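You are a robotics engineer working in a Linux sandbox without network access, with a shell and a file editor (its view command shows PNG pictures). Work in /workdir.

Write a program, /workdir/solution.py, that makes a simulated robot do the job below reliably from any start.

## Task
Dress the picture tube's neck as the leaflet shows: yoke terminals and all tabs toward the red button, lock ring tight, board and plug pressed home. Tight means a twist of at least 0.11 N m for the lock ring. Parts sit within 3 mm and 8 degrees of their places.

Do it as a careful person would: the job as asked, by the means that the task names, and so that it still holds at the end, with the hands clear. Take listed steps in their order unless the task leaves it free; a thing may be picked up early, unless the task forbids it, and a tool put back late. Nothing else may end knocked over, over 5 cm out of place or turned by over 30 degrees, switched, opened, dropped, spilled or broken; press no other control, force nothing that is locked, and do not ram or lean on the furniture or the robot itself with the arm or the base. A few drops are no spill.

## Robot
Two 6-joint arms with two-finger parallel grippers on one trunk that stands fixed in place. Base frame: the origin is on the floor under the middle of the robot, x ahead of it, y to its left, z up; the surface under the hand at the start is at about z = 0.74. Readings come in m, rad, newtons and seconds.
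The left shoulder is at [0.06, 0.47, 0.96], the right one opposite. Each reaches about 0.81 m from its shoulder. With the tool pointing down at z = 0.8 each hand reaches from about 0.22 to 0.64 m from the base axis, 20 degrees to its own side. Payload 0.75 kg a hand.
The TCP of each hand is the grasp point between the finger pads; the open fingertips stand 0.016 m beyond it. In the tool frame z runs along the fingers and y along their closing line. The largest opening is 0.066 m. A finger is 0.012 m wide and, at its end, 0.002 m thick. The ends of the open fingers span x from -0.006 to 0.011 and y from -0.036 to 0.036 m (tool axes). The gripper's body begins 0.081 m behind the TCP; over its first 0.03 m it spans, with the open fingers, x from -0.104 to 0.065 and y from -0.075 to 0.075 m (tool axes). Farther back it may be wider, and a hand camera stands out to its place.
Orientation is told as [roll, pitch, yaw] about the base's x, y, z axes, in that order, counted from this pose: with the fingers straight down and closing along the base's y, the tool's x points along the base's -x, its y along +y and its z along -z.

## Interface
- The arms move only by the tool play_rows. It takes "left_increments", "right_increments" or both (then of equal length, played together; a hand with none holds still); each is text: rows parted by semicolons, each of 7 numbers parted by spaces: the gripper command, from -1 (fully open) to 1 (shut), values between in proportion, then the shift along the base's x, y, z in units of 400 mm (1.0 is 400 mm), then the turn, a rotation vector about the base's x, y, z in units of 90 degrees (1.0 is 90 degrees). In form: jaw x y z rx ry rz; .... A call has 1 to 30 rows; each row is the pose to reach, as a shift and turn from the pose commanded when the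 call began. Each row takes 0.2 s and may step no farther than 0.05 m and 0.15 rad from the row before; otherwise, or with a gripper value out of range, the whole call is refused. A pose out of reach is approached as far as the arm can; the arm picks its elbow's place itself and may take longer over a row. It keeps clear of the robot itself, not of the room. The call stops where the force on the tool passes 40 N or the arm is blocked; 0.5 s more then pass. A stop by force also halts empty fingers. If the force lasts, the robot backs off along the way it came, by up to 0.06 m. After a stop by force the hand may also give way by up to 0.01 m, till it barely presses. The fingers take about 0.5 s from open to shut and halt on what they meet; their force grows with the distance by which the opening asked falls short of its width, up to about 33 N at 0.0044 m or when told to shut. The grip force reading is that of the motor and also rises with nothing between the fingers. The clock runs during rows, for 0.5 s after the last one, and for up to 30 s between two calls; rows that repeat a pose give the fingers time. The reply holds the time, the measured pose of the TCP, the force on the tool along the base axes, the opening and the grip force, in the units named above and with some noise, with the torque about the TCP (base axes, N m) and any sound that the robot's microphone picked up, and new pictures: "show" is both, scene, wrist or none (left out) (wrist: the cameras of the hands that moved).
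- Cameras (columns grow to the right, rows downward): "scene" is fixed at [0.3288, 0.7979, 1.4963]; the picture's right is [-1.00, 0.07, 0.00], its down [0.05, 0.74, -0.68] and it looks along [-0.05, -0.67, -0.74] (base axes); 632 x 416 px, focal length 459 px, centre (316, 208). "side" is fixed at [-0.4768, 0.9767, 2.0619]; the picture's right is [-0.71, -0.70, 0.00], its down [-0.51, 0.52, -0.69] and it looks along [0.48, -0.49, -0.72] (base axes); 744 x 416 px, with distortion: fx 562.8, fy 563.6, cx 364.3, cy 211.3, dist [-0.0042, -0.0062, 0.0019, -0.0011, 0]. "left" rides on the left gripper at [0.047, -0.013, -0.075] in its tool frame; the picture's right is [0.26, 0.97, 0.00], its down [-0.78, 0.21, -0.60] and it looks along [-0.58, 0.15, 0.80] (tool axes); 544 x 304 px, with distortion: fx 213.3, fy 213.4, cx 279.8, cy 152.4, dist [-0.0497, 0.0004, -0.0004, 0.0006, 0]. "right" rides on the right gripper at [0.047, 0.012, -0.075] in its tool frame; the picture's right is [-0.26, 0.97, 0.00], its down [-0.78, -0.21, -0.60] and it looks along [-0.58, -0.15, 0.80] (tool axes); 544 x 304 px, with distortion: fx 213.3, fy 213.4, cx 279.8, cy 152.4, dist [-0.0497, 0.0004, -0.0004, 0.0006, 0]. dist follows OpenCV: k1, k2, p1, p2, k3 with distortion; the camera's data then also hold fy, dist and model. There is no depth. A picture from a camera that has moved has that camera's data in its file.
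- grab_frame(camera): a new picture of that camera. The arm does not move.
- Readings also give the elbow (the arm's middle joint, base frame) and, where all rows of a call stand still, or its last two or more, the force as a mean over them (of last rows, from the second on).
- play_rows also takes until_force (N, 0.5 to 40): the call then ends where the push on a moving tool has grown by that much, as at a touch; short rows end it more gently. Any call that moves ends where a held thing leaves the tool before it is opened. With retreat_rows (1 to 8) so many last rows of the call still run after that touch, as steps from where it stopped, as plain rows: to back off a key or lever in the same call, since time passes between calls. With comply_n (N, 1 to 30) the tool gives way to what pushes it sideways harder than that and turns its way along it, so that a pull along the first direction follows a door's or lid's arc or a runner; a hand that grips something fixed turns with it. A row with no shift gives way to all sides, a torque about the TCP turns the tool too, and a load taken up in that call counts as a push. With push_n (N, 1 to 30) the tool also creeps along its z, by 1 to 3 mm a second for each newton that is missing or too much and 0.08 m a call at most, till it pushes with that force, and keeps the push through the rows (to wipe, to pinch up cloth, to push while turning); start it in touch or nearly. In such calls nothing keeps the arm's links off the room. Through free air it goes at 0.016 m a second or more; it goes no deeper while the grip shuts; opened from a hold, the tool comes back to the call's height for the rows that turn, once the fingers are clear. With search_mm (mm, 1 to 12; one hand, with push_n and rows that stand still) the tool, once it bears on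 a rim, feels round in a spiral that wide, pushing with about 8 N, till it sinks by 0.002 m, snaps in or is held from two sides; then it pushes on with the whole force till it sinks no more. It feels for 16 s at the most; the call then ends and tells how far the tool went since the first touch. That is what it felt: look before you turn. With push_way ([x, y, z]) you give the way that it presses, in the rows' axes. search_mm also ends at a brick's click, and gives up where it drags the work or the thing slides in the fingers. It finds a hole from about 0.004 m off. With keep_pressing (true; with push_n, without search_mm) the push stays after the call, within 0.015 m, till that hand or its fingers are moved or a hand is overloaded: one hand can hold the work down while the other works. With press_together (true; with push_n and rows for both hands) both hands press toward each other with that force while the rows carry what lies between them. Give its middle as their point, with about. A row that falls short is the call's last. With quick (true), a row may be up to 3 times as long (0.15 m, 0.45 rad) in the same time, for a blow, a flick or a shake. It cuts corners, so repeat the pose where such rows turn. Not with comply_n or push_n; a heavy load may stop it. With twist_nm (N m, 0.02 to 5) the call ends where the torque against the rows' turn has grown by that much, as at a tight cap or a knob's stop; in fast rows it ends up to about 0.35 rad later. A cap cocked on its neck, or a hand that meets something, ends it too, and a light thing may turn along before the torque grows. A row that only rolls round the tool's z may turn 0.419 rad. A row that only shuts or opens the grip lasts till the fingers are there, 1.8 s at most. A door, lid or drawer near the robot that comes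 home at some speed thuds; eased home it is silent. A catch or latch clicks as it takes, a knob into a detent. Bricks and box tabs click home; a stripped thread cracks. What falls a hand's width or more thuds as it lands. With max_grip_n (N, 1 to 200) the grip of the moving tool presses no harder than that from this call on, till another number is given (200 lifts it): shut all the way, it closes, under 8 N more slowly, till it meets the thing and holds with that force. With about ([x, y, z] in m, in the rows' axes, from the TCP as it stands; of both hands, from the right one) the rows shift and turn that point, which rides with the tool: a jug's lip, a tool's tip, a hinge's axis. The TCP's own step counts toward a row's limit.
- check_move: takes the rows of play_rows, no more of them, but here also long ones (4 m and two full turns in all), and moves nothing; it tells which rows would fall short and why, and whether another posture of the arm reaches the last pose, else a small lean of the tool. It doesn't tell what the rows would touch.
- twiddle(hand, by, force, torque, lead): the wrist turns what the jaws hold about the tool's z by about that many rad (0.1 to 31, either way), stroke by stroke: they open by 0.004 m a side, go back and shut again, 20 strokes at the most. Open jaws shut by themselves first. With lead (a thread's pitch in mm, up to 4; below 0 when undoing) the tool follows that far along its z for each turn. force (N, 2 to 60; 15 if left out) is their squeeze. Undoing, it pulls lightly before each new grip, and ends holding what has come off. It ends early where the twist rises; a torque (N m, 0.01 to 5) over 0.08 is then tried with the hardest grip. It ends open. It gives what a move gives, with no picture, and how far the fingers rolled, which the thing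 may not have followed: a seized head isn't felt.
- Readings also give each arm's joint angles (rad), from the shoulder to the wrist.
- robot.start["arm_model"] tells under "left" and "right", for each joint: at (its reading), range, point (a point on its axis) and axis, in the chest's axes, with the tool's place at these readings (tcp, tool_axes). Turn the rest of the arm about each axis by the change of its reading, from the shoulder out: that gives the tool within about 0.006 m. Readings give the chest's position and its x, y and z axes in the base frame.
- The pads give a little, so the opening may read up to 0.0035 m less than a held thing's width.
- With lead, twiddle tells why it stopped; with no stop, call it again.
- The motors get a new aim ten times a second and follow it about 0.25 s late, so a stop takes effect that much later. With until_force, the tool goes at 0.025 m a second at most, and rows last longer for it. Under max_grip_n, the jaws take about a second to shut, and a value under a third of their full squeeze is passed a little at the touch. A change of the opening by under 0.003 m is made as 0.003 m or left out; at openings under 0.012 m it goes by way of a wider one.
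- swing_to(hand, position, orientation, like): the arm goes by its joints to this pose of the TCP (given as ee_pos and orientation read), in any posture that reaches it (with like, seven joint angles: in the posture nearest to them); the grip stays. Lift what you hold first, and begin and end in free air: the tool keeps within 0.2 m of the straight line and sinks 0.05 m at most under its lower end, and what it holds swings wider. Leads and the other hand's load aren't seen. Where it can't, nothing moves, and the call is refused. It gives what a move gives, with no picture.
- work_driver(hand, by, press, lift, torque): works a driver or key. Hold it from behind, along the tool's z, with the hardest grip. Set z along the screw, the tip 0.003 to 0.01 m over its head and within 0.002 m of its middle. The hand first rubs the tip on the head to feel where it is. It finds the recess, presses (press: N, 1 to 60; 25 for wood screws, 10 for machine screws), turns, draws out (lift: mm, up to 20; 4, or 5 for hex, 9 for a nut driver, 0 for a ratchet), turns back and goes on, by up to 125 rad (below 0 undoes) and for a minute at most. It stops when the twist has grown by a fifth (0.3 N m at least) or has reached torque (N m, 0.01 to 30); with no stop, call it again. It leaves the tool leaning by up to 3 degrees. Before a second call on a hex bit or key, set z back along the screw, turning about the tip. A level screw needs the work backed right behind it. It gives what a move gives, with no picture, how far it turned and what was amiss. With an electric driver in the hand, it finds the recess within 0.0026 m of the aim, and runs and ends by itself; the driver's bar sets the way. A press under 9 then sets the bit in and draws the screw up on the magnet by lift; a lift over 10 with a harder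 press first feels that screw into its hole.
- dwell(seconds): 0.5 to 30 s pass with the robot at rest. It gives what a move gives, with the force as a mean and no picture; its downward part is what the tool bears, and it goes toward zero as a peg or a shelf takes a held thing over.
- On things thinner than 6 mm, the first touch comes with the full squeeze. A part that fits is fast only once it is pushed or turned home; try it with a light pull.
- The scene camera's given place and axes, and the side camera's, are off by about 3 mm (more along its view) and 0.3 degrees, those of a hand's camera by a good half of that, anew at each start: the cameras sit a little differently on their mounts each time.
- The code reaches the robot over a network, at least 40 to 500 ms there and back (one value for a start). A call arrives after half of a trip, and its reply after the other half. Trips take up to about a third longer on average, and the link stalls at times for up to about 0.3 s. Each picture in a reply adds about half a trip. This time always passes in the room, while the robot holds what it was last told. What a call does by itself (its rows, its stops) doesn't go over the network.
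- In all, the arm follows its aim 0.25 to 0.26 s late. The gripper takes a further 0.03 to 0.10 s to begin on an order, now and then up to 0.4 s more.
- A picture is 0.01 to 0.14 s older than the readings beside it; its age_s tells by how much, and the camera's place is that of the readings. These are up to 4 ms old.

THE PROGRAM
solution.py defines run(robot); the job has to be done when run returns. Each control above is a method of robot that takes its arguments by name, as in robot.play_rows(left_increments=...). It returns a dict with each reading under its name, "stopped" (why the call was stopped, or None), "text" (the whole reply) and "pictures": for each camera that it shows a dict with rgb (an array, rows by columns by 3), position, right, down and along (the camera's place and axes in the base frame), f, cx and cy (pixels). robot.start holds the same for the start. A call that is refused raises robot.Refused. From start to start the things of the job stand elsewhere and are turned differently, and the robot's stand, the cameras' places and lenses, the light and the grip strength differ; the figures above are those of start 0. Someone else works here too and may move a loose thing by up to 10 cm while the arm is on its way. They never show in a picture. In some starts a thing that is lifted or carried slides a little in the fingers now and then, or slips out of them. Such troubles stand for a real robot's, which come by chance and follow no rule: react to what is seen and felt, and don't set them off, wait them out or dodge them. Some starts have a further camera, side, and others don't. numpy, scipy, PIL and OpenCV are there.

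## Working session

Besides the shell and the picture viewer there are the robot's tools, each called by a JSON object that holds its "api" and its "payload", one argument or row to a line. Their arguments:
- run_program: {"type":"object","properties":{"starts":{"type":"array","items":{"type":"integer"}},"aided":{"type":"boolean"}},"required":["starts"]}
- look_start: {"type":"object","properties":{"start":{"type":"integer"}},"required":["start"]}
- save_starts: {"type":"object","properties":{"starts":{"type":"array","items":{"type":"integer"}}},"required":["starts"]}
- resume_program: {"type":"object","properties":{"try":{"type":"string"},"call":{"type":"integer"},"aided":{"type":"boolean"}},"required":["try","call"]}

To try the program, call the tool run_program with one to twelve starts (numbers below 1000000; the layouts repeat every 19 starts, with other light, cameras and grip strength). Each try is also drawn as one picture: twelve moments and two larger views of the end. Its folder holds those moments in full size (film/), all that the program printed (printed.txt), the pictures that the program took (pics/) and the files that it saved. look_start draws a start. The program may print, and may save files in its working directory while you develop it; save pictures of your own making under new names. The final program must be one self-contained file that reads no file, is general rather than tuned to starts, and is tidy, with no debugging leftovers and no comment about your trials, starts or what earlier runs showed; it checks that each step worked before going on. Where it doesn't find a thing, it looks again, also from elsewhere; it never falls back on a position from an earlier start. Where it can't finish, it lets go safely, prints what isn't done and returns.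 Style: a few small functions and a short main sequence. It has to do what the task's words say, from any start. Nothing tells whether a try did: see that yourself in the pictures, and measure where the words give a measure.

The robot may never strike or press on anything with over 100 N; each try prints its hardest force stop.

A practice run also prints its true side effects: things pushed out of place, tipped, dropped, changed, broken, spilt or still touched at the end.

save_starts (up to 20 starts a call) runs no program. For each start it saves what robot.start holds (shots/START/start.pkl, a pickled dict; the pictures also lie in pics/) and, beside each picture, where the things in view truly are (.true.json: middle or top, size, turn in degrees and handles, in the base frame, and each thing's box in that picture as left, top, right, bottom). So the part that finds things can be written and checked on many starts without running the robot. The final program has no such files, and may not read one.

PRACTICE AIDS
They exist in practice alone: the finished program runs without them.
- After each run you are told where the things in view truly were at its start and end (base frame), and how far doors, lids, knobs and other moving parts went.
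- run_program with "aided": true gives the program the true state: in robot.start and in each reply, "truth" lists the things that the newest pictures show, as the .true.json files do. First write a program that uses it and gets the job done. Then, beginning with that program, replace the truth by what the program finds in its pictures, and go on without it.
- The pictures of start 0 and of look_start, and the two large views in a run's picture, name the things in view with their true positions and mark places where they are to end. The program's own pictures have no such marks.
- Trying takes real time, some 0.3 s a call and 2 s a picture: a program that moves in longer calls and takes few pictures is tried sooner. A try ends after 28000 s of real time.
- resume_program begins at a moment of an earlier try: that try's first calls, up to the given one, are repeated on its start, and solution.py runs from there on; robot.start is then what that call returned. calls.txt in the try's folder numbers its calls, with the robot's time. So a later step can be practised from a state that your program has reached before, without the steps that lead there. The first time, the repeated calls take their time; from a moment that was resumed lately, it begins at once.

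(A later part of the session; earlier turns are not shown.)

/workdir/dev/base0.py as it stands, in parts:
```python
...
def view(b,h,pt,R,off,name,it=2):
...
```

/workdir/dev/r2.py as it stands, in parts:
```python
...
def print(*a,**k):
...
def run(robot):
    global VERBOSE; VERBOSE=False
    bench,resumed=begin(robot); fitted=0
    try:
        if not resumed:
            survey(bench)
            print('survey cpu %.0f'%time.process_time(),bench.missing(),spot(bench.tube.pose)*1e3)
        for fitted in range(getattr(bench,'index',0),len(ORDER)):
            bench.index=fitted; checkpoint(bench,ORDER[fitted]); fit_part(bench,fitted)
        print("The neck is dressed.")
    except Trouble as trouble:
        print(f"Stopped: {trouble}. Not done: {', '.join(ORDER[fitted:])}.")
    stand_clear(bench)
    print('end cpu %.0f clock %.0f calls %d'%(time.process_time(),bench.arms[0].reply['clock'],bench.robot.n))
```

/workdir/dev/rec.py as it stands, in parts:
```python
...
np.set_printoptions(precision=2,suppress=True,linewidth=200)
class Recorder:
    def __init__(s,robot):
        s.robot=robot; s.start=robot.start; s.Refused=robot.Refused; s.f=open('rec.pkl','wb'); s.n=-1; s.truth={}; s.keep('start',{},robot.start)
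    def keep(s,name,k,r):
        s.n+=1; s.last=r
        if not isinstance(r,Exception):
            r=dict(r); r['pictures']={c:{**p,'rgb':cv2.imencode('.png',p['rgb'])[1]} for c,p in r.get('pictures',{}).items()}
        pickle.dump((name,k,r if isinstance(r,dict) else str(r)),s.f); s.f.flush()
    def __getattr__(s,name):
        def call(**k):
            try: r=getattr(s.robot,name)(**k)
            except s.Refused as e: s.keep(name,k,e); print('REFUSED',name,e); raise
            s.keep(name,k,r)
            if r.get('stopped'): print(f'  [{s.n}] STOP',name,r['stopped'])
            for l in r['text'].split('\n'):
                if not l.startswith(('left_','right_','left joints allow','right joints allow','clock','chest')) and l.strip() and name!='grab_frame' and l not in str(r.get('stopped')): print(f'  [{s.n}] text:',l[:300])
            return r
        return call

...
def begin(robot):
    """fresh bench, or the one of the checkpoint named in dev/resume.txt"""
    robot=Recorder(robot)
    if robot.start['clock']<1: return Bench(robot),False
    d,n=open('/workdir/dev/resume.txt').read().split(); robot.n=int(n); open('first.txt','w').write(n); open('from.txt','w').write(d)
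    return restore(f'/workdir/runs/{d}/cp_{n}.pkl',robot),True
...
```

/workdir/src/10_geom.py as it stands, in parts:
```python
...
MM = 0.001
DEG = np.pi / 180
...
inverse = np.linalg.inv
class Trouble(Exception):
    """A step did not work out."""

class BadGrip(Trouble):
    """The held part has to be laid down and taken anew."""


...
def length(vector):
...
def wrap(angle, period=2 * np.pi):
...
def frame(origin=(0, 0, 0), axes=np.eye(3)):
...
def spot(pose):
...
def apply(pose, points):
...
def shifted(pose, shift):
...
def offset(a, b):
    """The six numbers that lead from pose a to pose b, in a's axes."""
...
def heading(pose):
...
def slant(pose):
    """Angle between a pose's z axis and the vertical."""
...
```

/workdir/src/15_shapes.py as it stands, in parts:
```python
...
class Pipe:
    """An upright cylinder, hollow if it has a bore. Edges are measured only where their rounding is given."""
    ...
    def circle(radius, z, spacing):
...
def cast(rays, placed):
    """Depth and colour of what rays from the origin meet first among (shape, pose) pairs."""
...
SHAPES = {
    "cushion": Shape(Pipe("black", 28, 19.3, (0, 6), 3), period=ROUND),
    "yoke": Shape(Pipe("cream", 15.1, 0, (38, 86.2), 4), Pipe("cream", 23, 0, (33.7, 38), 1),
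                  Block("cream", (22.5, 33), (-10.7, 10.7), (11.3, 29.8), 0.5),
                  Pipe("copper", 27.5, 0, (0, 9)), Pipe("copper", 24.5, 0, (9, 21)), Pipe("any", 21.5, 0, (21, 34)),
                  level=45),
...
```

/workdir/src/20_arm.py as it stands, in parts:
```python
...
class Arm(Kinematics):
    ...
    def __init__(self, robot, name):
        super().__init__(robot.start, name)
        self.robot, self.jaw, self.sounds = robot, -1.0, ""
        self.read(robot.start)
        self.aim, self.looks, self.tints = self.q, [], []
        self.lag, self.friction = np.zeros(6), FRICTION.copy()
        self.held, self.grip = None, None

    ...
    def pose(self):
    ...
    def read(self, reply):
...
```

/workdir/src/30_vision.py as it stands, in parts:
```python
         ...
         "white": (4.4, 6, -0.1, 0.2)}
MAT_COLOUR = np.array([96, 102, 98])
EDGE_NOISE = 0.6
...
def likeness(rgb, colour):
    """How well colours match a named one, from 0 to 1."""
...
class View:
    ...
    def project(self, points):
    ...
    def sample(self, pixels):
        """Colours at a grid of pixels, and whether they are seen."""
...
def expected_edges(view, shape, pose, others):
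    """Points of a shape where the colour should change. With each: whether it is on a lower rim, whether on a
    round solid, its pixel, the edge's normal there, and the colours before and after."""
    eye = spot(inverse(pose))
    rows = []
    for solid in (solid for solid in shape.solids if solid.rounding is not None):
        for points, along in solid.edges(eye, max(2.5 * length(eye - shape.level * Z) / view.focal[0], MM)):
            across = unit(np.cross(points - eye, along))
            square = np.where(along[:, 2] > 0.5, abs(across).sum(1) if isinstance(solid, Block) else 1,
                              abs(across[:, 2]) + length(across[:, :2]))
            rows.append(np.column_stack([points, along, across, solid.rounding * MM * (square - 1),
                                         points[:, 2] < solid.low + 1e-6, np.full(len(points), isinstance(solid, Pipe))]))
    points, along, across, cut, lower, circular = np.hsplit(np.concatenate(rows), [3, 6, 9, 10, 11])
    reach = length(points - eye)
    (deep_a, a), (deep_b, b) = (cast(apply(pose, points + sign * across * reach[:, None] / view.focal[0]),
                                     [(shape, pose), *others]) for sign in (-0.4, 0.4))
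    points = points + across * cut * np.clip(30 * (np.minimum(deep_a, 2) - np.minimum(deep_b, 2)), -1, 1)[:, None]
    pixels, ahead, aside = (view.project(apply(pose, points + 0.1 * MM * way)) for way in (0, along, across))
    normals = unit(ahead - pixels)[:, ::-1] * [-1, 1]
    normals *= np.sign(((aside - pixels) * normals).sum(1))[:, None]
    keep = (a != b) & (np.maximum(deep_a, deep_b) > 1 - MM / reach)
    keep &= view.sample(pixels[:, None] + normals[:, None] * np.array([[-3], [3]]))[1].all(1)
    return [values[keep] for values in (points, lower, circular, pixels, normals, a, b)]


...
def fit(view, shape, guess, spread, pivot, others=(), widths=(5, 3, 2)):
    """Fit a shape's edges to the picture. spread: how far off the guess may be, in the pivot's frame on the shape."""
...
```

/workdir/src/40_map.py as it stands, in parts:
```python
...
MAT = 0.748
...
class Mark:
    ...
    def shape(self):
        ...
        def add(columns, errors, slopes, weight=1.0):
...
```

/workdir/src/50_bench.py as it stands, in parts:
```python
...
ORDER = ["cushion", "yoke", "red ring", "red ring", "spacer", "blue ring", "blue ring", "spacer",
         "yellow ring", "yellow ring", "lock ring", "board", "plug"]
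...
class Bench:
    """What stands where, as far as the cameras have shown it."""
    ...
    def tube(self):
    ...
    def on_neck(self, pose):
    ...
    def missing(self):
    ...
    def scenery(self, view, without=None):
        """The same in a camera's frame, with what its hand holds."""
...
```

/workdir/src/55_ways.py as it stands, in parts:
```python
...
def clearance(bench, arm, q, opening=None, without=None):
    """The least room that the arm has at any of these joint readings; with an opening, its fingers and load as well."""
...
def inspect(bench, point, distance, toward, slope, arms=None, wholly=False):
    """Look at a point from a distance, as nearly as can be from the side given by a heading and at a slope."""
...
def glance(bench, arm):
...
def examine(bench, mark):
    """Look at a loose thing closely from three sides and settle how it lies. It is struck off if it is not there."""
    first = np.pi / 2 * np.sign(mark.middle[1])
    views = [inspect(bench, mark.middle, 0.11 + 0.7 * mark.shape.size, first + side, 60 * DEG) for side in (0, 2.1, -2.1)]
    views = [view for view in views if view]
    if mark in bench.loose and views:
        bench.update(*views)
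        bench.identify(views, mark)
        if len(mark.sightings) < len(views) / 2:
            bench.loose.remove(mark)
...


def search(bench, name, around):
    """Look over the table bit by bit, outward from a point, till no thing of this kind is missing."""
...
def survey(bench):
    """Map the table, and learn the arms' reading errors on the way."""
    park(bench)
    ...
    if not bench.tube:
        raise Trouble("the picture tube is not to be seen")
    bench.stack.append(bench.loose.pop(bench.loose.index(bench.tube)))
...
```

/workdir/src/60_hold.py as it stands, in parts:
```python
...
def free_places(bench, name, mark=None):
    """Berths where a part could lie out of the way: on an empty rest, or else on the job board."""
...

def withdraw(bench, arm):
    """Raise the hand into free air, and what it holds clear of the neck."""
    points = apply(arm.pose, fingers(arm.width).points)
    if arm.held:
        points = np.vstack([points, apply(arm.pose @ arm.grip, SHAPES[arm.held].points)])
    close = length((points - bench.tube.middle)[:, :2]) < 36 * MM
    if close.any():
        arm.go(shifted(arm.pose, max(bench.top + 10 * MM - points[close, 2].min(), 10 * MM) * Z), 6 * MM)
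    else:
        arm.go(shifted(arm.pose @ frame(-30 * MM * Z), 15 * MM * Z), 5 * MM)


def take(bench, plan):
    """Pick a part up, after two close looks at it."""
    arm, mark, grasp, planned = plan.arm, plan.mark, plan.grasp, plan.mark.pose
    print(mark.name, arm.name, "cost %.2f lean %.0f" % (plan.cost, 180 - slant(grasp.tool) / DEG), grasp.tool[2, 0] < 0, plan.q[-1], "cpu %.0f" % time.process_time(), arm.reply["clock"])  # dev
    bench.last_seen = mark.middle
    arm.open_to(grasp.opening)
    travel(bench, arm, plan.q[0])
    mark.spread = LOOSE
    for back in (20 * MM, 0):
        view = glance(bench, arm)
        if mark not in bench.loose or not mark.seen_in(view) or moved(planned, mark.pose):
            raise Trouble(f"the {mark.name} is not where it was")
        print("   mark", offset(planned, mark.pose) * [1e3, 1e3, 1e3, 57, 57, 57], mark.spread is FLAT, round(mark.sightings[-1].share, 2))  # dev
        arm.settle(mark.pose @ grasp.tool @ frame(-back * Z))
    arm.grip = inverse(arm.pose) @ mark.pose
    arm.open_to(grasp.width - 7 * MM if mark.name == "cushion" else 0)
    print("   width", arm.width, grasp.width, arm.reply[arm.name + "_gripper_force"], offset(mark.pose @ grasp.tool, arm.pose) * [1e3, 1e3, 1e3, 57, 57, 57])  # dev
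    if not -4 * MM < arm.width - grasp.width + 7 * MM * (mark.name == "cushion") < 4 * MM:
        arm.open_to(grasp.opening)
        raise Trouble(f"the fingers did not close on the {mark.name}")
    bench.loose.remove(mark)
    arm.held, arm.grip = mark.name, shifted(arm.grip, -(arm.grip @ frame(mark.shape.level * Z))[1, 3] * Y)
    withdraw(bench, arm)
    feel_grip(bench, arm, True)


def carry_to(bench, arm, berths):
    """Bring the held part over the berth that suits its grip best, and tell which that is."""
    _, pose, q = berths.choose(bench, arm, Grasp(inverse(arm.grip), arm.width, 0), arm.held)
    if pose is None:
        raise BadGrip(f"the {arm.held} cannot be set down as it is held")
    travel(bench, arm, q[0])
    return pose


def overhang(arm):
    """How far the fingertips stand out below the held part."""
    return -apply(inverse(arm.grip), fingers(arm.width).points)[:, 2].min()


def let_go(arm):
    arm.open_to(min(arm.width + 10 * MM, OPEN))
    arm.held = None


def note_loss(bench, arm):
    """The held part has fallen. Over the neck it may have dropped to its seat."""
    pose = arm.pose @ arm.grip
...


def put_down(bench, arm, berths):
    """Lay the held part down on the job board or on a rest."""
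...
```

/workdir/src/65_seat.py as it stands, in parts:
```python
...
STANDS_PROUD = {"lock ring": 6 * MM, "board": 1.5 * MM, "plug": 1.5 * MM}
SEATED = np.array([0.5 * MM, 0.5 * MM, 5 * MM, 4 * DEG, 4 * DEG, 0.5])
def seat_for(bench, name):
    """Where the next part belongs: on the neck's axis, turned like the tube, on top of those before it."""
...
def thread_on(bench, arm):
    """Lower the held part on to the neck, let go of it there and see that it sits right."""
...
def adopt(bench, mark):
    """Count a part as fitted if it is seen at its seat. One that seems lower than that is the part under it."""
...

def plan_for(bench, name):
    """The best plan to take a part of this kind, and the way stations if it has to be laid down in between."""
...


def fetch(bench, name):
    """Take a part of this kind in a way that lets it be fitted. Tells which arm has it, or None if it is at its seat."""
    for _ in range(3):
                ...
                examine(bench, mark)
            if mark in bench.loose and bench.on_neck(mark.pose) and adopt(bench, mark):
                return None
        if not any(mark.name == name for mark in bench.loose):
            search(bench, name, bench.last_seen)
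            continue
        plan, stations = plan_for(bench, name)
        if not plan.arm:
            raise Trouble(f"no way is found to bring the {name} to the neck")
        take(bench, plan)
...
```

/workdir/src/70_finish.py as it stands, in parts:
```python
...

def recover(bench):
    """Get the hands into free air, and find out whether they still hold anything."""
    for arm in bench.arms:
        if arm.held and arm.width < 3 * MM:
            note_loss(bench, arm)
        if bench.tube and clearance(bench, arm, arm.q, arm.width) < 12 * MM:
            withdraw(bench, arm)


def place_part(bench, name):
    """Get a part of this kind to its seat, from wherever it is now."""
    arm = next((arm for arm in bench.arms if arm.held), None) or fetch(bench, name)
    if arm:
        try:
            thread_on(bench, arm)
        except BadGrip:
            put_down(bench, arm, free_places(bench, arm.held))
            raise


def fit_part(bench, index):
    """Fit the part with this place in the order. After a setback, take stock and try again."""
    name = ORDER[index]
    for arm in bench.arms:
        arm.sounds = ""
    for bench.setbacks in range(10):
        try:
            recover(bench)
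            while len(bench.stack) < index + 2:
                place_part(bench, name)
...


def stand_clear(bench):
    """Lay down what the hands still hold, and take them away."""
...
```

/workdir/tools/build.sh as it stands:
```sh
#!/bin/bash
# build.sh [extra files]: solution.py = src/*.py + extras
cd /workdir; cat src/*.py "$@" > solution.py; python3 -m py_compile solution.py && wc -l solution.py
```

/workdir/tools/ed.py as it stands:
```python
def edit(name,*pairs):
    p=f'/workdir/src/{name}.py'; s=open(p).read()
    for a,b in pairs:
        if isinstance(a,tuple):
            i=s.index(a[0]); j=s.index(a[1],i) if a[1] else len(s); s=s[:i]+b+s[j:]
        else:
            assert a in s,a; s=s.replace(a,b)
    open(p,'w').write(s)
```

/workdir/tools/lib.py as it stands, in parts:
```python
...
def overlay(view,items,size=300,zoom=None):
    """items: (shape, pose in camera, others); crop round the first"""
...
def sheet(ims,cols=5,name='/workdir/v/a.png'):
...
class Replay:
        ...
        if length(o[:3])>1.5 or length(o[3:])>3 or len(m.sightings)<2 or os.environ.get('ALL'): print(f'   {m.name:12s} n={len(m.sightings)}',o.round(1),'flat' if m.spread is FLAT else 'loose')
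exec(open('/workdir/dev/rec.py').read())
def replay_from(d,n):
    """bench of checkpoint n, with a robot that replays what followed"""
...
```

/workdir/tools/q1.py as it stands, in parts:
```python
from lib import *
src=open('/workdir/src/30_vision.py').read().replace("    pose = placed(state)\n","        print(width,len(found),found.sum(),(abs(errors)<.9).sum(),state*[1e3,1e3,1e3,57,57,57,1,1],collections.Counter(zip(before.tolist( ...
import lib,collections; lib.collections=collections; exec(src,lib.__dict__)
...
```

```bash
cd /workdir; python3 - <<'E'
s=open('dev/rec.py').read()
s=s.replace("        def call(**k):\n            try: r=","        def call(**k):\n            if time.time()-s.t0>LIMIT or s.n-s.n0>CALLS: raise Overtime()\n            try: r=")
s=s.replace("class Recorder:\n    def __init__(s,robot):\n","LIMIT=1500; CALLS=1400\nclass Overtime(Exception): pass\nclass Recorder:\n    def __init__(s,robot):\n        s.t0=time.time(); s.n0=0\n")
s=s.replace("robot.n=int(n);","robot.n=robot.n0=int(n);")
open('dev/rec.py','w').write(s)
s=open('dev/r2.py').read()
s=s.replace("    stand_clear(bench)\n    print('end cpu %.0f clock %.0f calls %d'%(time.process_time(),bench.arms[0].reply['clock'],bench.robot.n))","    except Overtime: print('end: overtime at',ORDER[fitted],bench.robot.n); return\n    stand_clear(bench)\n    print('end cpu %.0f clock %.0f calls %d wall %.0f'%(time.process_time(),bench.arms[0].reply['clock'],bench.robot.n,time.time()-bench.robot.t0))")
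open('dev/r2.py','w').write(s)
E
sed -n 78,105p runs/043_start4/calls.txt | cut -c1-80; ls runs/043_start4/pics/*.png | sed -n 30,48p | xargs -n1 basename | tr '\n' ' '; cat tools/mont.py
```

```text
78 154.0 s play_rows
79 160.0 s play_rows
80 166.0 s play_rows
81 171.9 s play_rows
82 177.7 s play_rows
83 178.7 s swing_to
84 180.2 s play_rows
85 180.3 s grab_frame
86 186.9 s play_rows
87 188.3 s play_rows
88 189.9 s play_rows
89 190.1 s grab_frame
90 195.4 s play_rows
91 195.5 s grab_frame
92 200.9 s swing_to
93 203.3 s swing_to
94 204.4 s swing_to
95 204.5 s grab_frame
96 210.1 s swing_to
97 212.9 s swing_to
98 214.1 s swing_to
99 214.2 s grab_frame
100 218.2 s swing_to
101 219.3 s swing_to
102 219.4 s grab_frame
103 225.1 s swing_to
104 227.8 s swing_to
105 227.9 s grab_frame
073_right.png 080_left.png 085_left.png 093_left.png 1000_left.png 1002_left.png 1004_left.png 1006_left.png 1009_left.png 1012_left.png 1015_left.png 1019_left.png 1023_left.png 1025_left.png 1028_left.png 1032_left.png 1036_left.png 1038_left.png 1040_left.png import sys
from PIL import Image, ImageDraw
# mont.py cols scale [r] files...
a=sys.argv[1:]; cols=int(a[0]); s=float(a[1]); a=a[2:]
rot=a[0]=='r'
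if rot:a=a[1:]
crop=None
if ',' in a[0]: crop=tuple(map(int,a[0].split(','))); a=a[1:]
ims=[]
for f in a:
    im=Image.open(f).convert('RGB')
    if crop: im=im.crop(crop)
    if rot: im=im.rotate(180)
    im=im.resize((int(im.width*s),int(im.height*s)),Image.BICUBIC)
    ImageDraw.Draw(im).text((3,3),f.split('/')[-1][:-4],fill=(0,255,255))
    ims.append(im)
w=max(i.width for i in ims);h=max(i.height for i in ims)
W=Image.new('RGB',(w*cols,h*((len(ims)+cols-1)//cols)))
for k,i in enumerate(ims): W.paste(i,(w*(k%cols),h*(k//cols)))
W.save('/workdir/v/a.png')
```

```bash
cd /workdir; ls runs/043_start4/pics/*.png | xargs -n1 basename | sort -n | sed -n 33,44p | tr '\n' ' '; F=$(ls runs/043_start4/pics/*.png | xargs -n1 basename | sort -n | sed -n 35,40p | sed 's#^#runs/043_start4/pics/#'); python3 tools/mont.py 3 0.8 r $F
```

```text
093_left.png 106_left.png 111_left.png 113_left.png 118_left.png 123_left.png 126_left.png 130_left.png 132_left.png 134_left.png 136_left.png 140_left.png 
```

View /workdir/v/a.png

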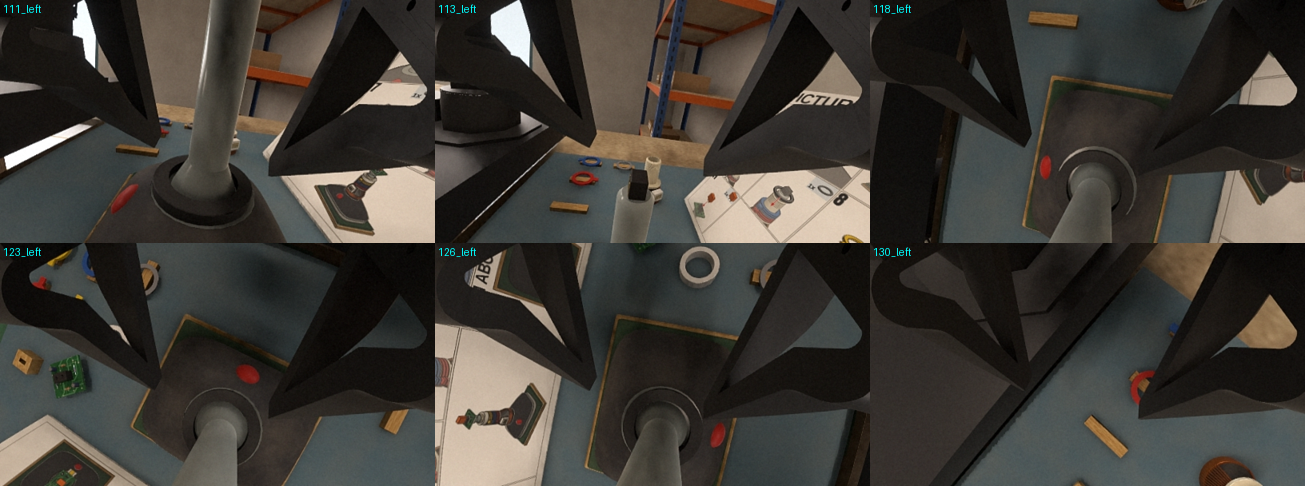

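```bash
cd /workdir; python3 - <<'E'
exec(open('tools/ed.py').read())
edit('30_vision',('''    keep = (a != b) & (np.maximum''','''    keep = (a != b) & ~(np.isin(a, DARKS) & np.isin(b, DARKS)) & (np.maximum'''),
('''MAT_COLOUR =''','''DARKS = ["black", "slate"]  # too much alike for an edge between them to show
MAT_COLOUR ='''))
edit('60_hold',(('def note_loss(','def put_down('),''))
edit('65_seat',
(('    withdraw(bench, arm)\n    glance(bench, arm)\n    bench.stack.remove','def plan_for'),'''    withdraw(bench, arm)
    glance(bench, arm)
    confirm(bench, mark)


def sits_right(bench, mark):
    period = 2 * np.pi if mark.name == "board" else mark.shape.period
    spin = wrap(heading(mark.pose) - heading(bench.tube.pose), period) if period else 0
    miss = spot(mark.pose - mark.expected)
    print("   seated", miss * 1e3, "tilt %.1f spin %.1f" % (slant(mark.pose) / DEG, spin / DEG), np.array([s.share for s in mark.sightings]))  # dev
    return bool(mark.sightings) and length(miss) < 2.8 * MM and max(np.sin(slant(mark.pose)), abs(spin)) < 4.5 * DEG


def confirm(bench, mark):
    """See that the uppermost part sits right, if need be from other sides. If it does not, it counts as loose."""
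    for side in (0.7, -0.7, 1.6, -1.6):
        if sits_right(bench, mark):
            return
        inspect(bench, mark.middle, 0.13, heading(bench.tube.pose) + side, 45 * DEG)
    if not sits_right(bench, mark):
        bench.loose.append(bench.stack.pop())
        raise Trouble(f"the {mark.name} is not seen to sit right")


'''),
('''    """Take a part of this kind in a way that lets it be fitted. Tells which arm has it, or None if it is at its seat."""''',
'''    """Take a part of this kind in a way that lets it be fitted, and tell which arm has it."""'''),
('''            if mark in bench.loose and bench.on_neck(mark.pose) and adopt(bench, mark):
                return None
''',''),
('''            search(bench, name, bench.last_seen)
            continue
''','''            search(bench, name, bench.last_seen)
            if name in bench.missing():
                raise Lost(f"the {name} is nowhere to be seen")
            continue
'''))
edit('10_geom',('''class BadGrip(''','''class Lost(Exception):
    """A thing is not to be found, so the job cannot go on."""


class BadGrip('''))
edit('55_ways',('''        if len(mark.sightings) < len(views) / 2:''','''        fitted = any(other.name == mark.name and length(other.middle - mark.middle) < 2 * MM for other in bench.stack)
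        if fitted or len(mark.sightings) < len(views) / 2:'''),
('raise Trouble("the picture tube','raise Lost("the picture tube'))
edit('70_finish',
(('def recover(','def fit_part'),'''def recover(bench):
    """Get the hands into free air. A part that has slipped out over the neck may have dropped to its seat."""
    for arm in bench.arms:
        name, place = arm.held, arm.pose @ arm.grip
        if arm.width < 3 * MM:
            arm.held = None
        if bench.tube and clearance(bench, arm, arm.q, arm.width) < 12 * MM:
            withdraw(bench, arm)
        if name and not arm.held:
            bench.last_seen = np.append(place[:2, 3], MAT)
            if bench.on_neck(place):
                seat = shifted(seat_for(bench, name), STANDS_PROUD.get(name, 0) * Z)
                confirm(bench, bench.add(bench.stack, name, seat, SEATED))


def place_part(bench, name):
    """Get a part of this kind to its seat, from wherever it is now."""
    arm = next((arm for arm in bench.arms if arm.held), None) or fetch(bench, name)
    try:
        thread_on(bench, arm)
    except BadGrip:
        put_down(bench, arm, free_places(bench, name))
        raise


'''),
('            while len(bench.stack) < index + 2:','            if len(bench.stack) < index + 2:'),
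('''    except Trouble as trouble:
        print(f"Stopped''','''    except (Trouble, Lost) as trouble:
        print(f"Stopped'''))
edit('20_arm',('self.held, self.grip = None, None','self.held, self.grip = None, frame()'))
s=open('dev/r2.py').read().replace("except Trouble as trouble","except (Trouble,Lost) as trouble"); open('dev/r2.py','w').write(s)
E
cat > tools/c1.py <<'E'
from lib import *
import lib; lib.VERBOSE=False
b=replay_from('043_start4',60); b.robot.R=b.robot.R[:120]
for a in b.arms:
    if a.grip is None: a.grip=frame()
ims=[]
_o=Bench.observe
def o(bench,view,*a):
    r=_o(bench,view,*a)
    if len(bench.stack)>1:
        m=bench.stack[-1]; P=inverse(view.pose)@m.pose; O=bench.scenery(view,m)
        s=fit(view,m.shape,P,[4*MM,4*MM,2*MM,2*DEG,2*DEG,10*DEG],frame(6*MM*Z),O)
        print(s and (s.share,s.count,offset(m.expected,view.pose@s.pose)*1e3))
        ims.append(overlay(view,[(m.shape,s.pose if s else P,O)]))
    return r
Bench.observe=o
try: fit_part(b,0)
except Replay.End as e: print('end',e)
sheet(ims)
E
cd tools; python3 c1.py
```

```text
cushion left cost 0.67 lean 40 True [ 0.06  0.49  2.23  0.56  1.01 -2.8 ] cpu 5 82.4
   mark [-0.09 -0.01 -0.24  0.12  0.25 -0.  ] True 0.73
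   mark [-0.14 -0.01  0.02  0.05 -0.08 -0.  ] True 0.63
   width 0.0484 0.055 1.9 [-1.29  0.06 -0.    0.18 -0.11  0.3 ]
   cushion [0.58] [ 2.67  1.33  0.    0.   -0.    0.  ]
   cushion [0.59] [ 2.67  1.33  0.    0.   -0.    0.  ]
   miss [-0.29 -0.06  1.49  0.25 -0.14 -0.01] shift [-0.28 -0.42  0.22]
   down [ 1.54  1.87  1.28  0.46 -0.21  0.12] 5.4 [0.3, -0.4, -1.6]
(np.float64(0.33727810650887574), np.int64(57), array([ 1.49,  1.3 ,  1.65, 16.06, -1.59, -0.22]))
None
   seated [0. 0. 0.] tilt 0.3 spin 0.0 []
(np.float64(0.6461538461538462), np.int64(84), array([ -0.08,  -0.18,  -0.54, -71.72,  67.19,  -2.89]))
   seated [-0.   -0.   -0.75] tilt 4.3 spin 0.0 [0.6]
```

```bash
cd /workdir; python3 - <<'E'
exec(open('tools/ed.py').read())
edit('30_vision',('''    keep = (a != b) & ~(np.isin(a, DARKS) & np.isin(b, DARKS)) & (np.maximum''','''    keep = (a != b) & (np.maximum'''),
('''DARKS = ["black", "slate"]  # too much alike for an edge between them to show
''',''))
edit('65_seat',
(('    glance(bench, arm)\n    withdraw(bench, arm)\n    glance(bench, arm)\n    confirm','def plan_for'),'''    view = glance(bench, arm)
    withdraw(bench, arm)
    glance(bench, arm)
    confirm(bench, mark, view)


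def shoulder_covered(bench, view):
    """The cushion does not stand out from the dark funnel, but it hides the tube's light shoulder."""
    tube = inverse(view.pose) @ bench.tube.pose
    points = apply(tube, Pipe.circle(24 * MM, 73 * MM, 2 * MM))
    rgb, seen = view.sample(view.project(points)[None])
    rgb = rgb[0, seen[0] & (cast(points, [(SHAPES["tube"], tube)])[0] > 1)]
    print("   shoulder", len(rgb), likeness(rgb, "glass").mean())  # dev
    return len(rgb) > 25 and likeness(rgb, "glass").mean() < 0.2


def sits_right(bench, mark, view):
    if mark.name == "cushion":
        return view and shoulder_covered(bench, view)
    period = 2 * np.pi if mark.name == "board" else mark.shape.period
    spin = wrap(heading(mark.pose) - heading(bench.tube.pose), period) if period else 0
    miss = spot(mark.pose - mark.expected)
    print("   seated", miss * 1e3, "tilt %.1f spin %.1f" % (slant(mark.pose) / DEG, spin / DEG), np.array([s.share for s in mark.sightings]))  # dev
    return mark.sightings and length(miss) < 2.8 * MM and max(np.sin(slant(mark.pose)), abs(spin)) < 4.5 * DEG


def confirm(bench, mark, view=None):
    """See that the uppermost part sits right, if need be from other sides. If it does not, it counts as loose."""
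    for side in (0.7, -0.7, 1.6, -1.6):
        if sits_right(bench, mark, view):
            return
        view = inspect(bench, mark.middle, 0.13, heading(bench.tube.pose) + side, 45 * DEG)
    if not sits_right(bench, mark, view):
        bench.loose.append(bench.stack.pop())
        raise Trouble(f"the {mark.name} is not seen to sit right")


'''))
E
cat > tools/c1.py <<'E'
from lib import *
import lib; lib.VERBOSE=False
b=replay_from('043_start4',60); b.robot.R=b.robot.R[:120]
for a in b.arms:
    if a.grip is None: a.grip=frame()
_o=Bench.observe
def o(bench,view,*a):
    r=_o(bench,view,*a); shoulder_covered(bench,view)
    return r
Bench.observe=o
try: fit_part(b,0)
except Replay.End as e: print('end',e)
E
cd tools; python3 c1.py 2>&1 | grep -v Warn; cd ..; rm -rf runs/043_start4/pics/???[0-9]_*;  tools/build.sh dev/rec.py dev/r2.py; python3 tools/names.py | tail -1
```

```text
  print("   shoulder", len(rgb), likeness(rgb, "glass").mean())  # dev
  ret = ret.dtype.type(ret / rcount)
cushion left cost 0.67 lean 40 True [ 0.06  0.49  2.23  0.56  1.01 -2.8 ] cpu 4 82.4
   shoulder 0 nan
   mark [-0.09 -0.01 -0.24  0.12  0.25 -0.  ] True 0.73
   shoulder 0 nan
   mark [-0.14 -0.01  0.02  0.05 -0.08 -0.  ] True 0.63
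   width 0.0484 0.055 1.9 [-1.29  0.06 -0.    0.18 -0.11  0.3 ]
   cushion [0.58] [ 2.67  1.33  0.    0.   -0.    0.  ]
   shoulder 0 nan
   cushion [0.59] [ 2.67  1.33  0.    0.   -0.    0.  ]
   shoulder 0 nan
   miss [-0.29 -0.06  1.49  0.25 -0.14 -0.01] shift [-0.28 -0.42  0.22]
   down [ 1.54  1.87  1.28  0.46 -0.21  0.12] 5.4 [0.3, -0.4, -1.6]
   shoulder 61 0.0
   shoulder 0 nan
   shoulder 61 0.0
2013 solution.py
undefined ['self']
```

{"api": "run_program", "payload": {
  "starts": [4,1,7],
  "aided": true
}}

```text
start 4: the program ran to its end; ended at 1739 s after 931 calls; force stops 0; side effects: pt plug is still touched; picture: runs/044_start4/film.png
truly, at the start (base frame, m): rubber cushion middle [0.285, 0.36, 0.759], turned -90.0 degrees; deflection yoke middle [0.426, 0.416, 0.791], turned 31.0 degrees; magnet ring middle [0.365, -0.11, 0.758], turned -90.0 degrees; magnet ring middle [0.29, 0.44, 0.758], turned 90.0 degrees; spacer ring middle [0.37, 0.515, 0.757], turned -90.0 degrees; magnet ring middle [0.28, -0.035, 0.758], turned -90.0 degrees; magnet ring middle [0.28, 0.515, 0.758], turned -90.0 degrees; spacer ring middle [0.285, 0.04, 0.757], turned -90.0 degrees; magnet ring middle [0.29, -0.11, 0.758], turned 90.0 degrees; magnet ring middle [0.365, -0.035, 0.758], turned -90.0 degrees; lock ring middle [0.37, 0.04, 0.754], turned -90.0 degrees; neck board middle [0.437, 0.005, 0.76], turned 132.0 degrees; spark gap plug middle [0.38, -0.143, 0.754], turned -82.0 degrees; picture tube middle [0.375, 0.2, 0.841], turned -90.0 degrees; tube job board middle [0.44, 0.2, 0.752], turned -90.0 degrees; tube leaflet middle [0.601, 0.2, 0.881], turned -90.0 degrees
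truly, at the end (base frame, m): rubber cushion middle [0.375, 0.201, 0.821], turned -141.0 degrees; deflection yoke middle [0.372, 0.201, 0.867], turned -89.0 degrees; magnet ring middle [0.37, 0.2, 0.868], turned -88.0 degrees; magnet ring middle [0.37, 0.2, 0.864], turned -89.0 degrees; spacer ring middle [0.375, 0.2, 0.882], turned 40.0 degrees; magnet ring middle [0.37, 0.2, 0.875], turned -87.0 degrees; magnet ring middle [0.37, 0.2, 0.879], turned -91.0 degrees; spacer ring middle [0.375, 0.201, 0.871], turned 92.0 degrees; magnet ring middle [0.37, 0.2, 0.89], turned -92.0 degrees; magnet ring middle [0.37, 0.2, 0.886], turned -91.0 degrees; lock ring middle [0.375, 0.201, 0.898], turned -102.0 degrees; neck board middle [0.375, 0.2, 0.935], turned -90.0 degrees; spark gap plug middle [0.388, 0.098, 1.054], turned 149.0 degrees; picture tube middle [0.375, 0.2, 0.841], turned -90.0 degrees; pocket torch middle [0.285, -0.485, 0.787], turned -86.0 degrees; tube leaflet middle [0.601, 0.2, 0.881], turned -90.0 degrees
Setback: the red ring does not go on.
Setback: the lock ring is not where it was.
Setback: the left arm does not get to its place.
Setback: the plug does not go on.
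end: overtime at plug 931

start 1: the program ran to its end; ended at 418 s after 234 calls; force stops 0; side effects: pt ring0 is still touched; picture: runs/044_start1/film.png
truly, at the start (base frame, m): rubber cushion middle [0.335, 0.26, 0.759], turned -90.0 degrees; deflection yoke middle [0.478, 0.297, 0.791], turned -19.0 degrees; magnet ring middle [0.415, -0.21, 0.758], turned -90.0 degrees; magnet ring middle [0.34, 0.34, 0.758], turned 90.0 degrees; spacer ring middle [0.42, 0.415, 0.757], turned -90.0 degrees; magnet ring middle [0.33, -0.135, 0.758], turned -90.0 degrees; magnet ring middle [0.33, 0.415, 0.758], turned -90.0 degrees; spacer ring middle [0.335, -0.06, 0.757], turned -90.0 degrees; magnet ring middle [0.34, -0.21, 0.758], turned 90.0 degrees; magnet ring middle [0.415, -0.135, 0.758], turned -90.0 degrees; lock ring middle [0.42, -0.06, 0.754], turned -90.0 degrees; neck board middle [0.492, -0.087, 0.76], turned -45.0 degrees; spark gap plug middle [0.456, -0.162, 0.754], turned 141.0 degrees; picture tube middle [0.425, 0.1, 0.841], turned -90.0 degrees; tube job board middle [0.49, 0.1, 0.752], turned -90.0 degrees; tube leaflet middle [0.651, 0.1, 0.881], turned -90.0 degrees
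truly, at the end (base frame, m): rubber cushion middle [0.424, 0.099, 0.821], turned 42.0 degrees; deflection yoke middle [0.423, 0.101, 0.867], turned -91.0 degrees; magnet ring middle [0.289, -0.494, 1.102], turned -120.0 degrees; magnet ring middle [0.42, 0.101, 0.864], turned -91.0 degrees; spacer ring middle [0.42, 0.415, 0.757], turned -90.0 degrees; magnet ring middle [0.33, -0.135, 0.758], turned -90.0 degrees; magnet ring middle [0.33, 0.415, 0.758], turned -90.0 degrees; spacer ring middle [0.335, -0.06, 0.757], turned -90.0 degrees; magnet ring middle [0.34, -0.21, 0.758], turned 90.0 degrees; magnet ring middle [0.415, -0.135, 0.758], turned -90.0 degrees; lock ring middle [0.42, -0.06, 0.754], turned -90.0 degrees; neck board middle [0.492, -0.087, 0.76], turned -45.0 degrees; spark gap plug middle [0.456, -0.162, 0.754], turned 141.0 degrees; pocket torch middle [0.335, -0.585, 0.787], turned -86.0 degrees; valve carton middle [0.265, -0.585, 0.778], turned -86.0 degrees
Setback: the left arm does not get to its place.
Setback: the right arm cannot swing on from here.
Setback: the right arm cannot swing on from here.
Setback: the right arm cannot swing on from here.
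Setback: the right arm cannot swing on from here.
Setback: the right arm cannot swing on from here.
Setback: the right arm cannot swing on from here.
Setback: the right arm cannot swing on from here.
Setback: the right arm cannot swing on from here.
Setback: the right arm cannot swing on from here.
Setback: the right arm cannot swing on from here.
Stopped: the red ring could not be fitted. Not done: red ring, spacer, blue ring, blue ring, spacer, yellow ring, yellow ring, lock ring, board, plug.
While standing clear: the right arm cannot swing on from here.
end cpu 83 clock 368 calls 234 wall 323

start 7: the program ran to its end; ended at 766 s after 385 calls; force stops 0; side effects: none; picture: runs/044_start7/film.png
truly, at the start (base frame, m): rubber cushion middle [0.285, 0.31, 0.759], turned -90.0 degrees; deflection yoke middle [0.446, 0.496, 0.791], turned 65.0 degrees; magnet ring middle [0.365, -0.16, 0.758], turned -90.0 degrees; magnet ring middle [0.29, 0.39, 0.758], turned 90.0 degrees; spacer ring middle [0.37, 0.465, 0.757], turned -90.0 degrees; magnet ring middle [0.28, -0.085, 0.758], turned -90.0 degrees; magnet ring middle [0.28, 0.465, 0.758], turned -90.0 degrees; spacer ring middle [0.285, -0.01, 0.757], turned -90.0 degrees; magnet ring middle [0.29, -0.16, 0.758], turned 90.0 degrees; magnet ring middle [0.365, -0.085, 0.758], turned -90.0 degrees; lock ring middle [0.347, -0.008, 0.754], turned -111.0 degrees; neck board middle [0.427, 0.007, 0.76], turned -47.0 degrees; spark gap plug middle [0.51, -0.155, 0.754], turned 178.0 degrees; picture tube middle [0.375, 0.15, 0.841], turned -90.0 degrees; tube job board middle [0.44, 0.15, 0.752], turned -90.0 degrees; tube leaflet middle [0.601, 0.15, 0.881], turned -90.0 degrees
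truly, at the end (base frame, m): rubber cushion middle [0.375, 0.151, 0.821], turned 133.0 degrees; deflection yoke middle [0.373, 0.15, 0.867], turned -90.0 degrees; magnet ring middle [0.37, 0.151, 0.868], turned -90.0 degrees; magnet ring middle [0.369, 0.149, 0.864], turned -90.0 degrees; spacer ring middle [0.376, 0.15, 0.874], turned -133.0 degrees; magnet ring middle [0.371, 0.149, 0.882], turned -90.0 degrees; magnet ring middle [0.37, 0.15, 0.878], turned -90.0 degrees; spacer ring middle [0.376, 0.149, 0.871], turned 90.0 degrees; magnet ring middle [0.29, -0.16, 0.758], turned 90.0 degrees; magnet ring middle [0.365, -0.085, 0.758], turned -90.0 degrees; lock ring middle [0.347, -0.008, 0.754], turned -111.0 degrees; neck board middle [0.427, 0.007, 0.76], turned -47.0 degrees; spark gap plug middle [0.51, -0.155, 0.754], turned 178.0 degrees; pocket torch middle [0.285, -0.535, 0.787], turned -86.0 degrees; valve carton middle [0.215, -0.535, 0.778], turned -86.0 degrees; screen cloth middle [0.493, -0.636, 0.76], its own corners [[0.377, -0.591, 0.741], [0.424, -0.71, 0.741], [0.558, -0.653, 0.741], [0.505, -0.535, 0.741]], 20% lying open
Setback: the spacer is not seen to sit right.
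Setback: the blue ring is not seen to sit right.
Setback: no way is found to bring the spacer to the neck.
Setback: no way is found to bring the spacer to the neck.
Setback: no way is found to bring the spacer to the neck.
Setback: no way is found to bring the spacer to the neck.
Setback: no way is found to bring the spacer to the neck.
Setback: no way is found to bring the spacer to the neck.
Setback: no way is found to bring the spacer to the neck.
Setback: no way is found to bring the spacer to the neck.
Setback: no way is found to bring the spacer to the neck.
Setback: no way is found to bring the spacer to the neck.
Stopped: the spacer could not be fitted. Not done: spacer, yellow ring, yellow ring, lock ring, board, plug.
end cpu 281 clock 766 calls 385 wall 720
```

```bash
cd /workdir; grep -n "checkpoint .* lock ring" runs/044_start4/log.txt; sed -n '/checkpoint .* lock ring/,$p' runs/044_start4/log.txt | sed 's/np.float64//g' | cut -c1-200 | grep -v "text: \(fingers\|strokes\)" | head -150
```

```text
150:== checkpoint 472 lock ring cpu 149
== checkpoint 472 lock ring cpu 149
lock ring left cost 0.00 lean 8 True [ 1.    0.93  1.09 -0.14  1.21  2.31] cpu 149 870.9
   mark [ 0.21  0.12  0.18 -0.01 -0.4  -0.  ] True 0.94
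   lost lock ring 0.000419517788219608
Setback: the lock ring is not where it was.
   found lock ring 0.54 [412.89  70.34 748.  ] 4.930064685493881e-16
   examined lock ring [413.62  70.03 748.78] slant 1 [(0.99), (0.98), (0.91)]
lock ring left cost 0.01 lean 8 True [ 0.91  0.89  1.16 -0.18  1.12  1.91] cpu 159 899.8
   mark [ 0.07 -0.01  0.06 -0.04 -0.16 -0.  ] True 0.96
   mark [ 0.13 -0.11 -0.55  0.06 -0.53  0.  ] True 0.94
   width 0.0403 0.041 29.4 [ 0.8  -1.18 -0.22  0.38  0.11  0.11]
   grip [0.3  0.62 0.57 0.62 0.36 0.53 0.63 0.45 0.61 0.45 0.31 0.52 0.34 0.62 0.64 0.63 0.5  0.36 0.56 0.08 0.53 0.2  0.44 0.08 0.59 0.44 0.22 0.   0.52 0.23 0.49 0.1  0.44 0.64 0.14 0.  ] [-0.94 -0.
   grip [0.81 0.65] [0. 0. 0. 0. 0. 0.] 0.0403
   miss [-0.69  0.24  0.36  0.16  0.03 -0.01] shift [ 0.02 -0.26  0.69]
   miss [-0.16 -0.51 -0.54 -0.04  0.07 -0.01] shift [ 0.12 -0.11  0.38]
   entered [ 1.13  0.66 -8.58  1.39 -0.47  0.13] share 0.44 tipped 1.3 [-0.6, 1.0, -4.2]
   down [-0.24  0.49  1.52  0.08  0.18 -0.26] 0.0 [0.0, -1.5, 0.6]
   seated [-0.31 -0.66  1.42] tilt 1.0 spin 0.0 [0.68 0.77]
   stroke 166 True rolled 166 [1.1, 0.0, 12.4] [-0.07, -0.08, 0.17] 0.04 tip 896.3
   tabs 0 0.97 -2.0 -0.1 0.71
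   stroke 166 True rolled 166 [1.5, -1.7, 13.8] [0.06, 0.0, 0.14] 0.0409 tip 895.8
   tabs 0 0.96 -3.0 0.5 0.65
   stroke 166 True rolled 166 [0.1, -1.0, 10.0] [-0.15, -0.25, 0.14] 0.0397 tip 896.4
   tabs 0 0.97 -3.0 0.1 0.73
   stroke 166 True rolled 166 [2.0, -3.2, 12.1] [0.01, -0.17, 0.12] 0.0409 tip 895.8
   tabs 0 0.98 -4.0 -1.0 0.83
   stroke 166 True rolled 166 [-0.1, -0.6, 11.8] [0.03, -0.08, 0.15] 0.0397 tip 896.2
   tabs 0 0.98 -3.0 -1.6 0.76
   stroke 166 True rolled 166 [-2.1, 1.2, 10.7] [-0.03, -0.13, 0.13] 0.0409 tip 896.2
   tabs 0 0.98 -3.0 -0.6 0.88
  [622] STOP play_rows stopped in row 19 (left hand): the torque grew by the amount asked; the commanded pose is now the measured one
   stroke 166 False rolled 115 [1.7, -1.8, 1.4] [0.13, 0.17, -0.21] 0.0397 tip 896.2
   tabs 0 1.0 -2.0 -1.7 0.84
   stroke 16 True rolled 15 [-3.3, 0.8, 10.5] [-0.02, 0.0, 0.25] 0.0397 tip 896.5
   tabs 0 1.0 -4.0 -5.5 0.93
  [649] STOP play_rows stopped in row 4 (left hand): the torque grew by the amount asked; the commanded pose is now the measured one
   stroke 166 False rolled 4 [2.7, -1.3, 2.3] [-0.06, 0.1, -0.21] 0.0397 tip 898.3
   tabs 0 1.0 -19.0 -21.4 0.68
Setback: the left arm does not get to its place.
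  [688] STOP play_rows stopped in row 4 (left hand): the torque grew by the amount asked; the commanded pose is now the measured one
   stroke 166 False rolled 15 [1.7, -1.2, 1.6] [0.16, 0.09, -0.17] 0.04 tip 896.6
   tabs 0 0.98 -13.0 -15.1 0.79
   stroke -58 True rolled -57 [4.9, -3.8, 6.5] [0.08, 0.13, -0.2] 0.0409 tip 897.4
   tabs 0 1.0 54.0 56.5 0.57
   stroke 14 True rolled 13 [1.5, -2.1, 16.0] [0.06, 0.08, 0.41] 0.0397 tip 895.8
   tabs 2.1 1.0 -16.0 -11.8 0.79
   tight 0.0 [ 0.27  1.11  0.44 -1.67  2.06  1.62  1.8 ] [16, 2, 0, 0, 0, 0, 0, 0, 0, 0, 0, 0]
== checkpoint 720 board cpu 170
   pads [(1.9), (-0.53)]
   examined board [437.82   3.09 749.35] slant 0 [(0.76), (0.76), (0.84)]
board left cost 0.00 lean 8 True [ 0.91  1.01  0.87 -0.04  1.11  0.04] cpu 186 1318.3
   mark [-0.04 -0.01  0.05  0.08  0.24 -0.16] True 0.71
   mark [ 0.24 -0.06 -1.04  0.14 -0.04 -0.19] True 0.8
   width 0.0115 0.012 29.0 [ 0.44 -0.75 -0.29  0.09 -0.01  0.24]
   grip [0.4  0.78] [ 0.9   0.2   1.35  1.04 -0.67  0.13] 0.0115
   grip [0.61 0.84] [-1.99 -0.23  0.31 -0.18  2.48  0.08] 0.0115
   miss [ 1.13 -0.23 -0.61 -2.54 -0.1   0.3 ] shift [ 0.14 -0.27  0.33]
   grip [0.95 0.85] [ 0.  0.  0.  0.  0. -0.] 0.0115
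   miss [-0.2   0.15  0.54  0.31 -0.06 -0.08] shift [0.29 0.05 0.05]
   miss [-0.15  0.49  0.05  0.05  0.15 -0.18] shift [0.13 0.21 0.23]
   entered [ 1.15  0.16 -6.6   0.28 -0.11 -0.23] share 0.8 tipped 0.3 [-2.1, 1.7, -2.9]
   down [ 0.66 -0.04  1.45  0.13  0.04  0.16] -16.2 [-2.0, 2.2, -1.9]
   seated [-0.08 -0.29  0.05] tilt 2.8 spin -0.8 [0.82]
   press 8 [1.1, -0.5, 10.7] [-0.63 -0.18  2.54] 
   press 12 [-0.1, 1.6, 9.2] [-0.63 -0.18  2.54] 
   press 16 [-1.0, 2.4, 11.5] [-0.63 -0.18  2.54] 
  [785] text: heard: snap
   press 20 [-0.1, -0.3, 13.5] [-0.06 -0.29  4.  ] snap
== checkpoint 788 plug cpu 191
   direct inf ferry 0.0818680329649035 48 196.882548732
plug right cost 0.08 lean 53 False [ 1.02  0.57  2.04 -1.44  0.5   2.12] cpu 197 132.5
   mark [ 0.32  0.07  0.01 -0.1   0.7  -0.33] True 0.92
   mark [ 0.03 -0.01  0.07  0.06  0.02  0.06] True 0.94
   width 0.0189 0.02 28.9 [-0.76  0.6  -0.38 -0.25 -0.02  0.07]
   grip [1. 1.] [ 0.34 -0.02 -0.26 -0.02 -1.84  0.27] 0.0189
   examined plug [362.42  -1.   753.39] slant 91 [(0.91), (0.86), (0.93)]
plug left cost 0.27 lean 53 False [ 1.25  0.85  1.42 -0.92  0.83  1.79] cpu 213 1436.5
   mark [ 0.26 -0.23  0.08 -0.32  0.34 -0.36] True 0.97
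   mark [-0.32 -0.17  0.28 -0.46 -0.84 -0.02] True 0.96
   width 0.0189 0.02 29.3 [ 0.32  0.38 -0.55  0.06 -0.03  0.29]
   grip [0.96 1.  ] [ 0.15  0.    0.03 -0.   -0.13 -0.11] 0.0189
REFUSED swing_to it found no way there; nothing moved
   grip [0.94 0.72] [-0. -0. -0. -0.  0. -0.] 0.0189
   miss [-1.02  0.88 -0.1   0.15  0.02  0.23] shift [ 0.18 -0.18  0.04]
   miss [ 0.73  0.13  0.46  0.3  -0.12 -0.27] shift [ 0.04 -0.34 -0.04]
   entered [-0.27 -0.03 -2.81  0.4   5.05 -0.43] share 0.68 tipped 5.5 [-3.2, 0.0, 4.6]
   grip [1.15 0.88] [-0. -0. -0. -0.  0. -0.] 0.0189
   miss [ 0.28 -0.63 -0.09  0.13  0.09 -0.21] shift [ 0.08 -0.07  0.01]
   entered [-0.04  0.05 -2.84  0.31  5.1  -0.16] share 0.56 tipped 5.6 [-1.7, -0.9, 2.9]
   grip [1.15 0.76] [-0. -0. -0. -0.  0. -0.] 0.0189
   miss [ 0.5   0.93 -0.08 -0.12  0.07  0.06] shift [ 0.2  -0.32 -0.15]
   miss [ 0.57 -0.03 -0.48  0.31 -0.04 -0.28] shift [ 0.07 -0.25 -0.09]
   entered [ 0.   -0.09 -3.03  0.29  6.15 -0.25] share 0.68 tipped 6.5 [-0.3, 0.4, 0.8]
   grip [1.15 0.81] [-0. -0. -0. -0.  0. -0.] 0.0189
   miss [-0.18 -0.38  0.16 -0.21  0.12 -0.08] shift [ 0.06 -0.33 -0.08]
   entered [ 1.41 -0.33 -2.9   0.29 -0.19 -0.31] share 0.52 tipped 0.6 [1.1, 1.2, 1.5]
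   grip [1.15 0.96] [-0. -0. -0. -0.  0. -0.] 0.0189
   examined plug [362.95  -2.14 753.03] slant 90 [(0.91), (0.82), (0.92)]
Setback: the plug does not go on.
   examined plug [363.02  -2.18 753.27] slant 90 [(0.93), (0.87), (1.0)]
plug left cost 0.54 lean 53 False [ 1.24  0.85  1.42 -0.91  0.81  1.8 ] cpu 254 1688.1
   mark [ 0.05  0.13  0.03  0.11 -0.29 -0.86] False 0.97
   mark [ 0.13  0.21  0.02  0.23 -0.31 -1.21] False 0.98
   width 0.0189 0.02 28.8 [ 0.22  0.18 -0.24 -0.19  0.08 -0.08]
   grip [0.4 1. ] [ 0.96 -0.01  0.31 -0.04 -0.46  0.  ] 0.0189
REFUSED swing_to it found no way there; nothing moved
end: overtime at plug 931
```

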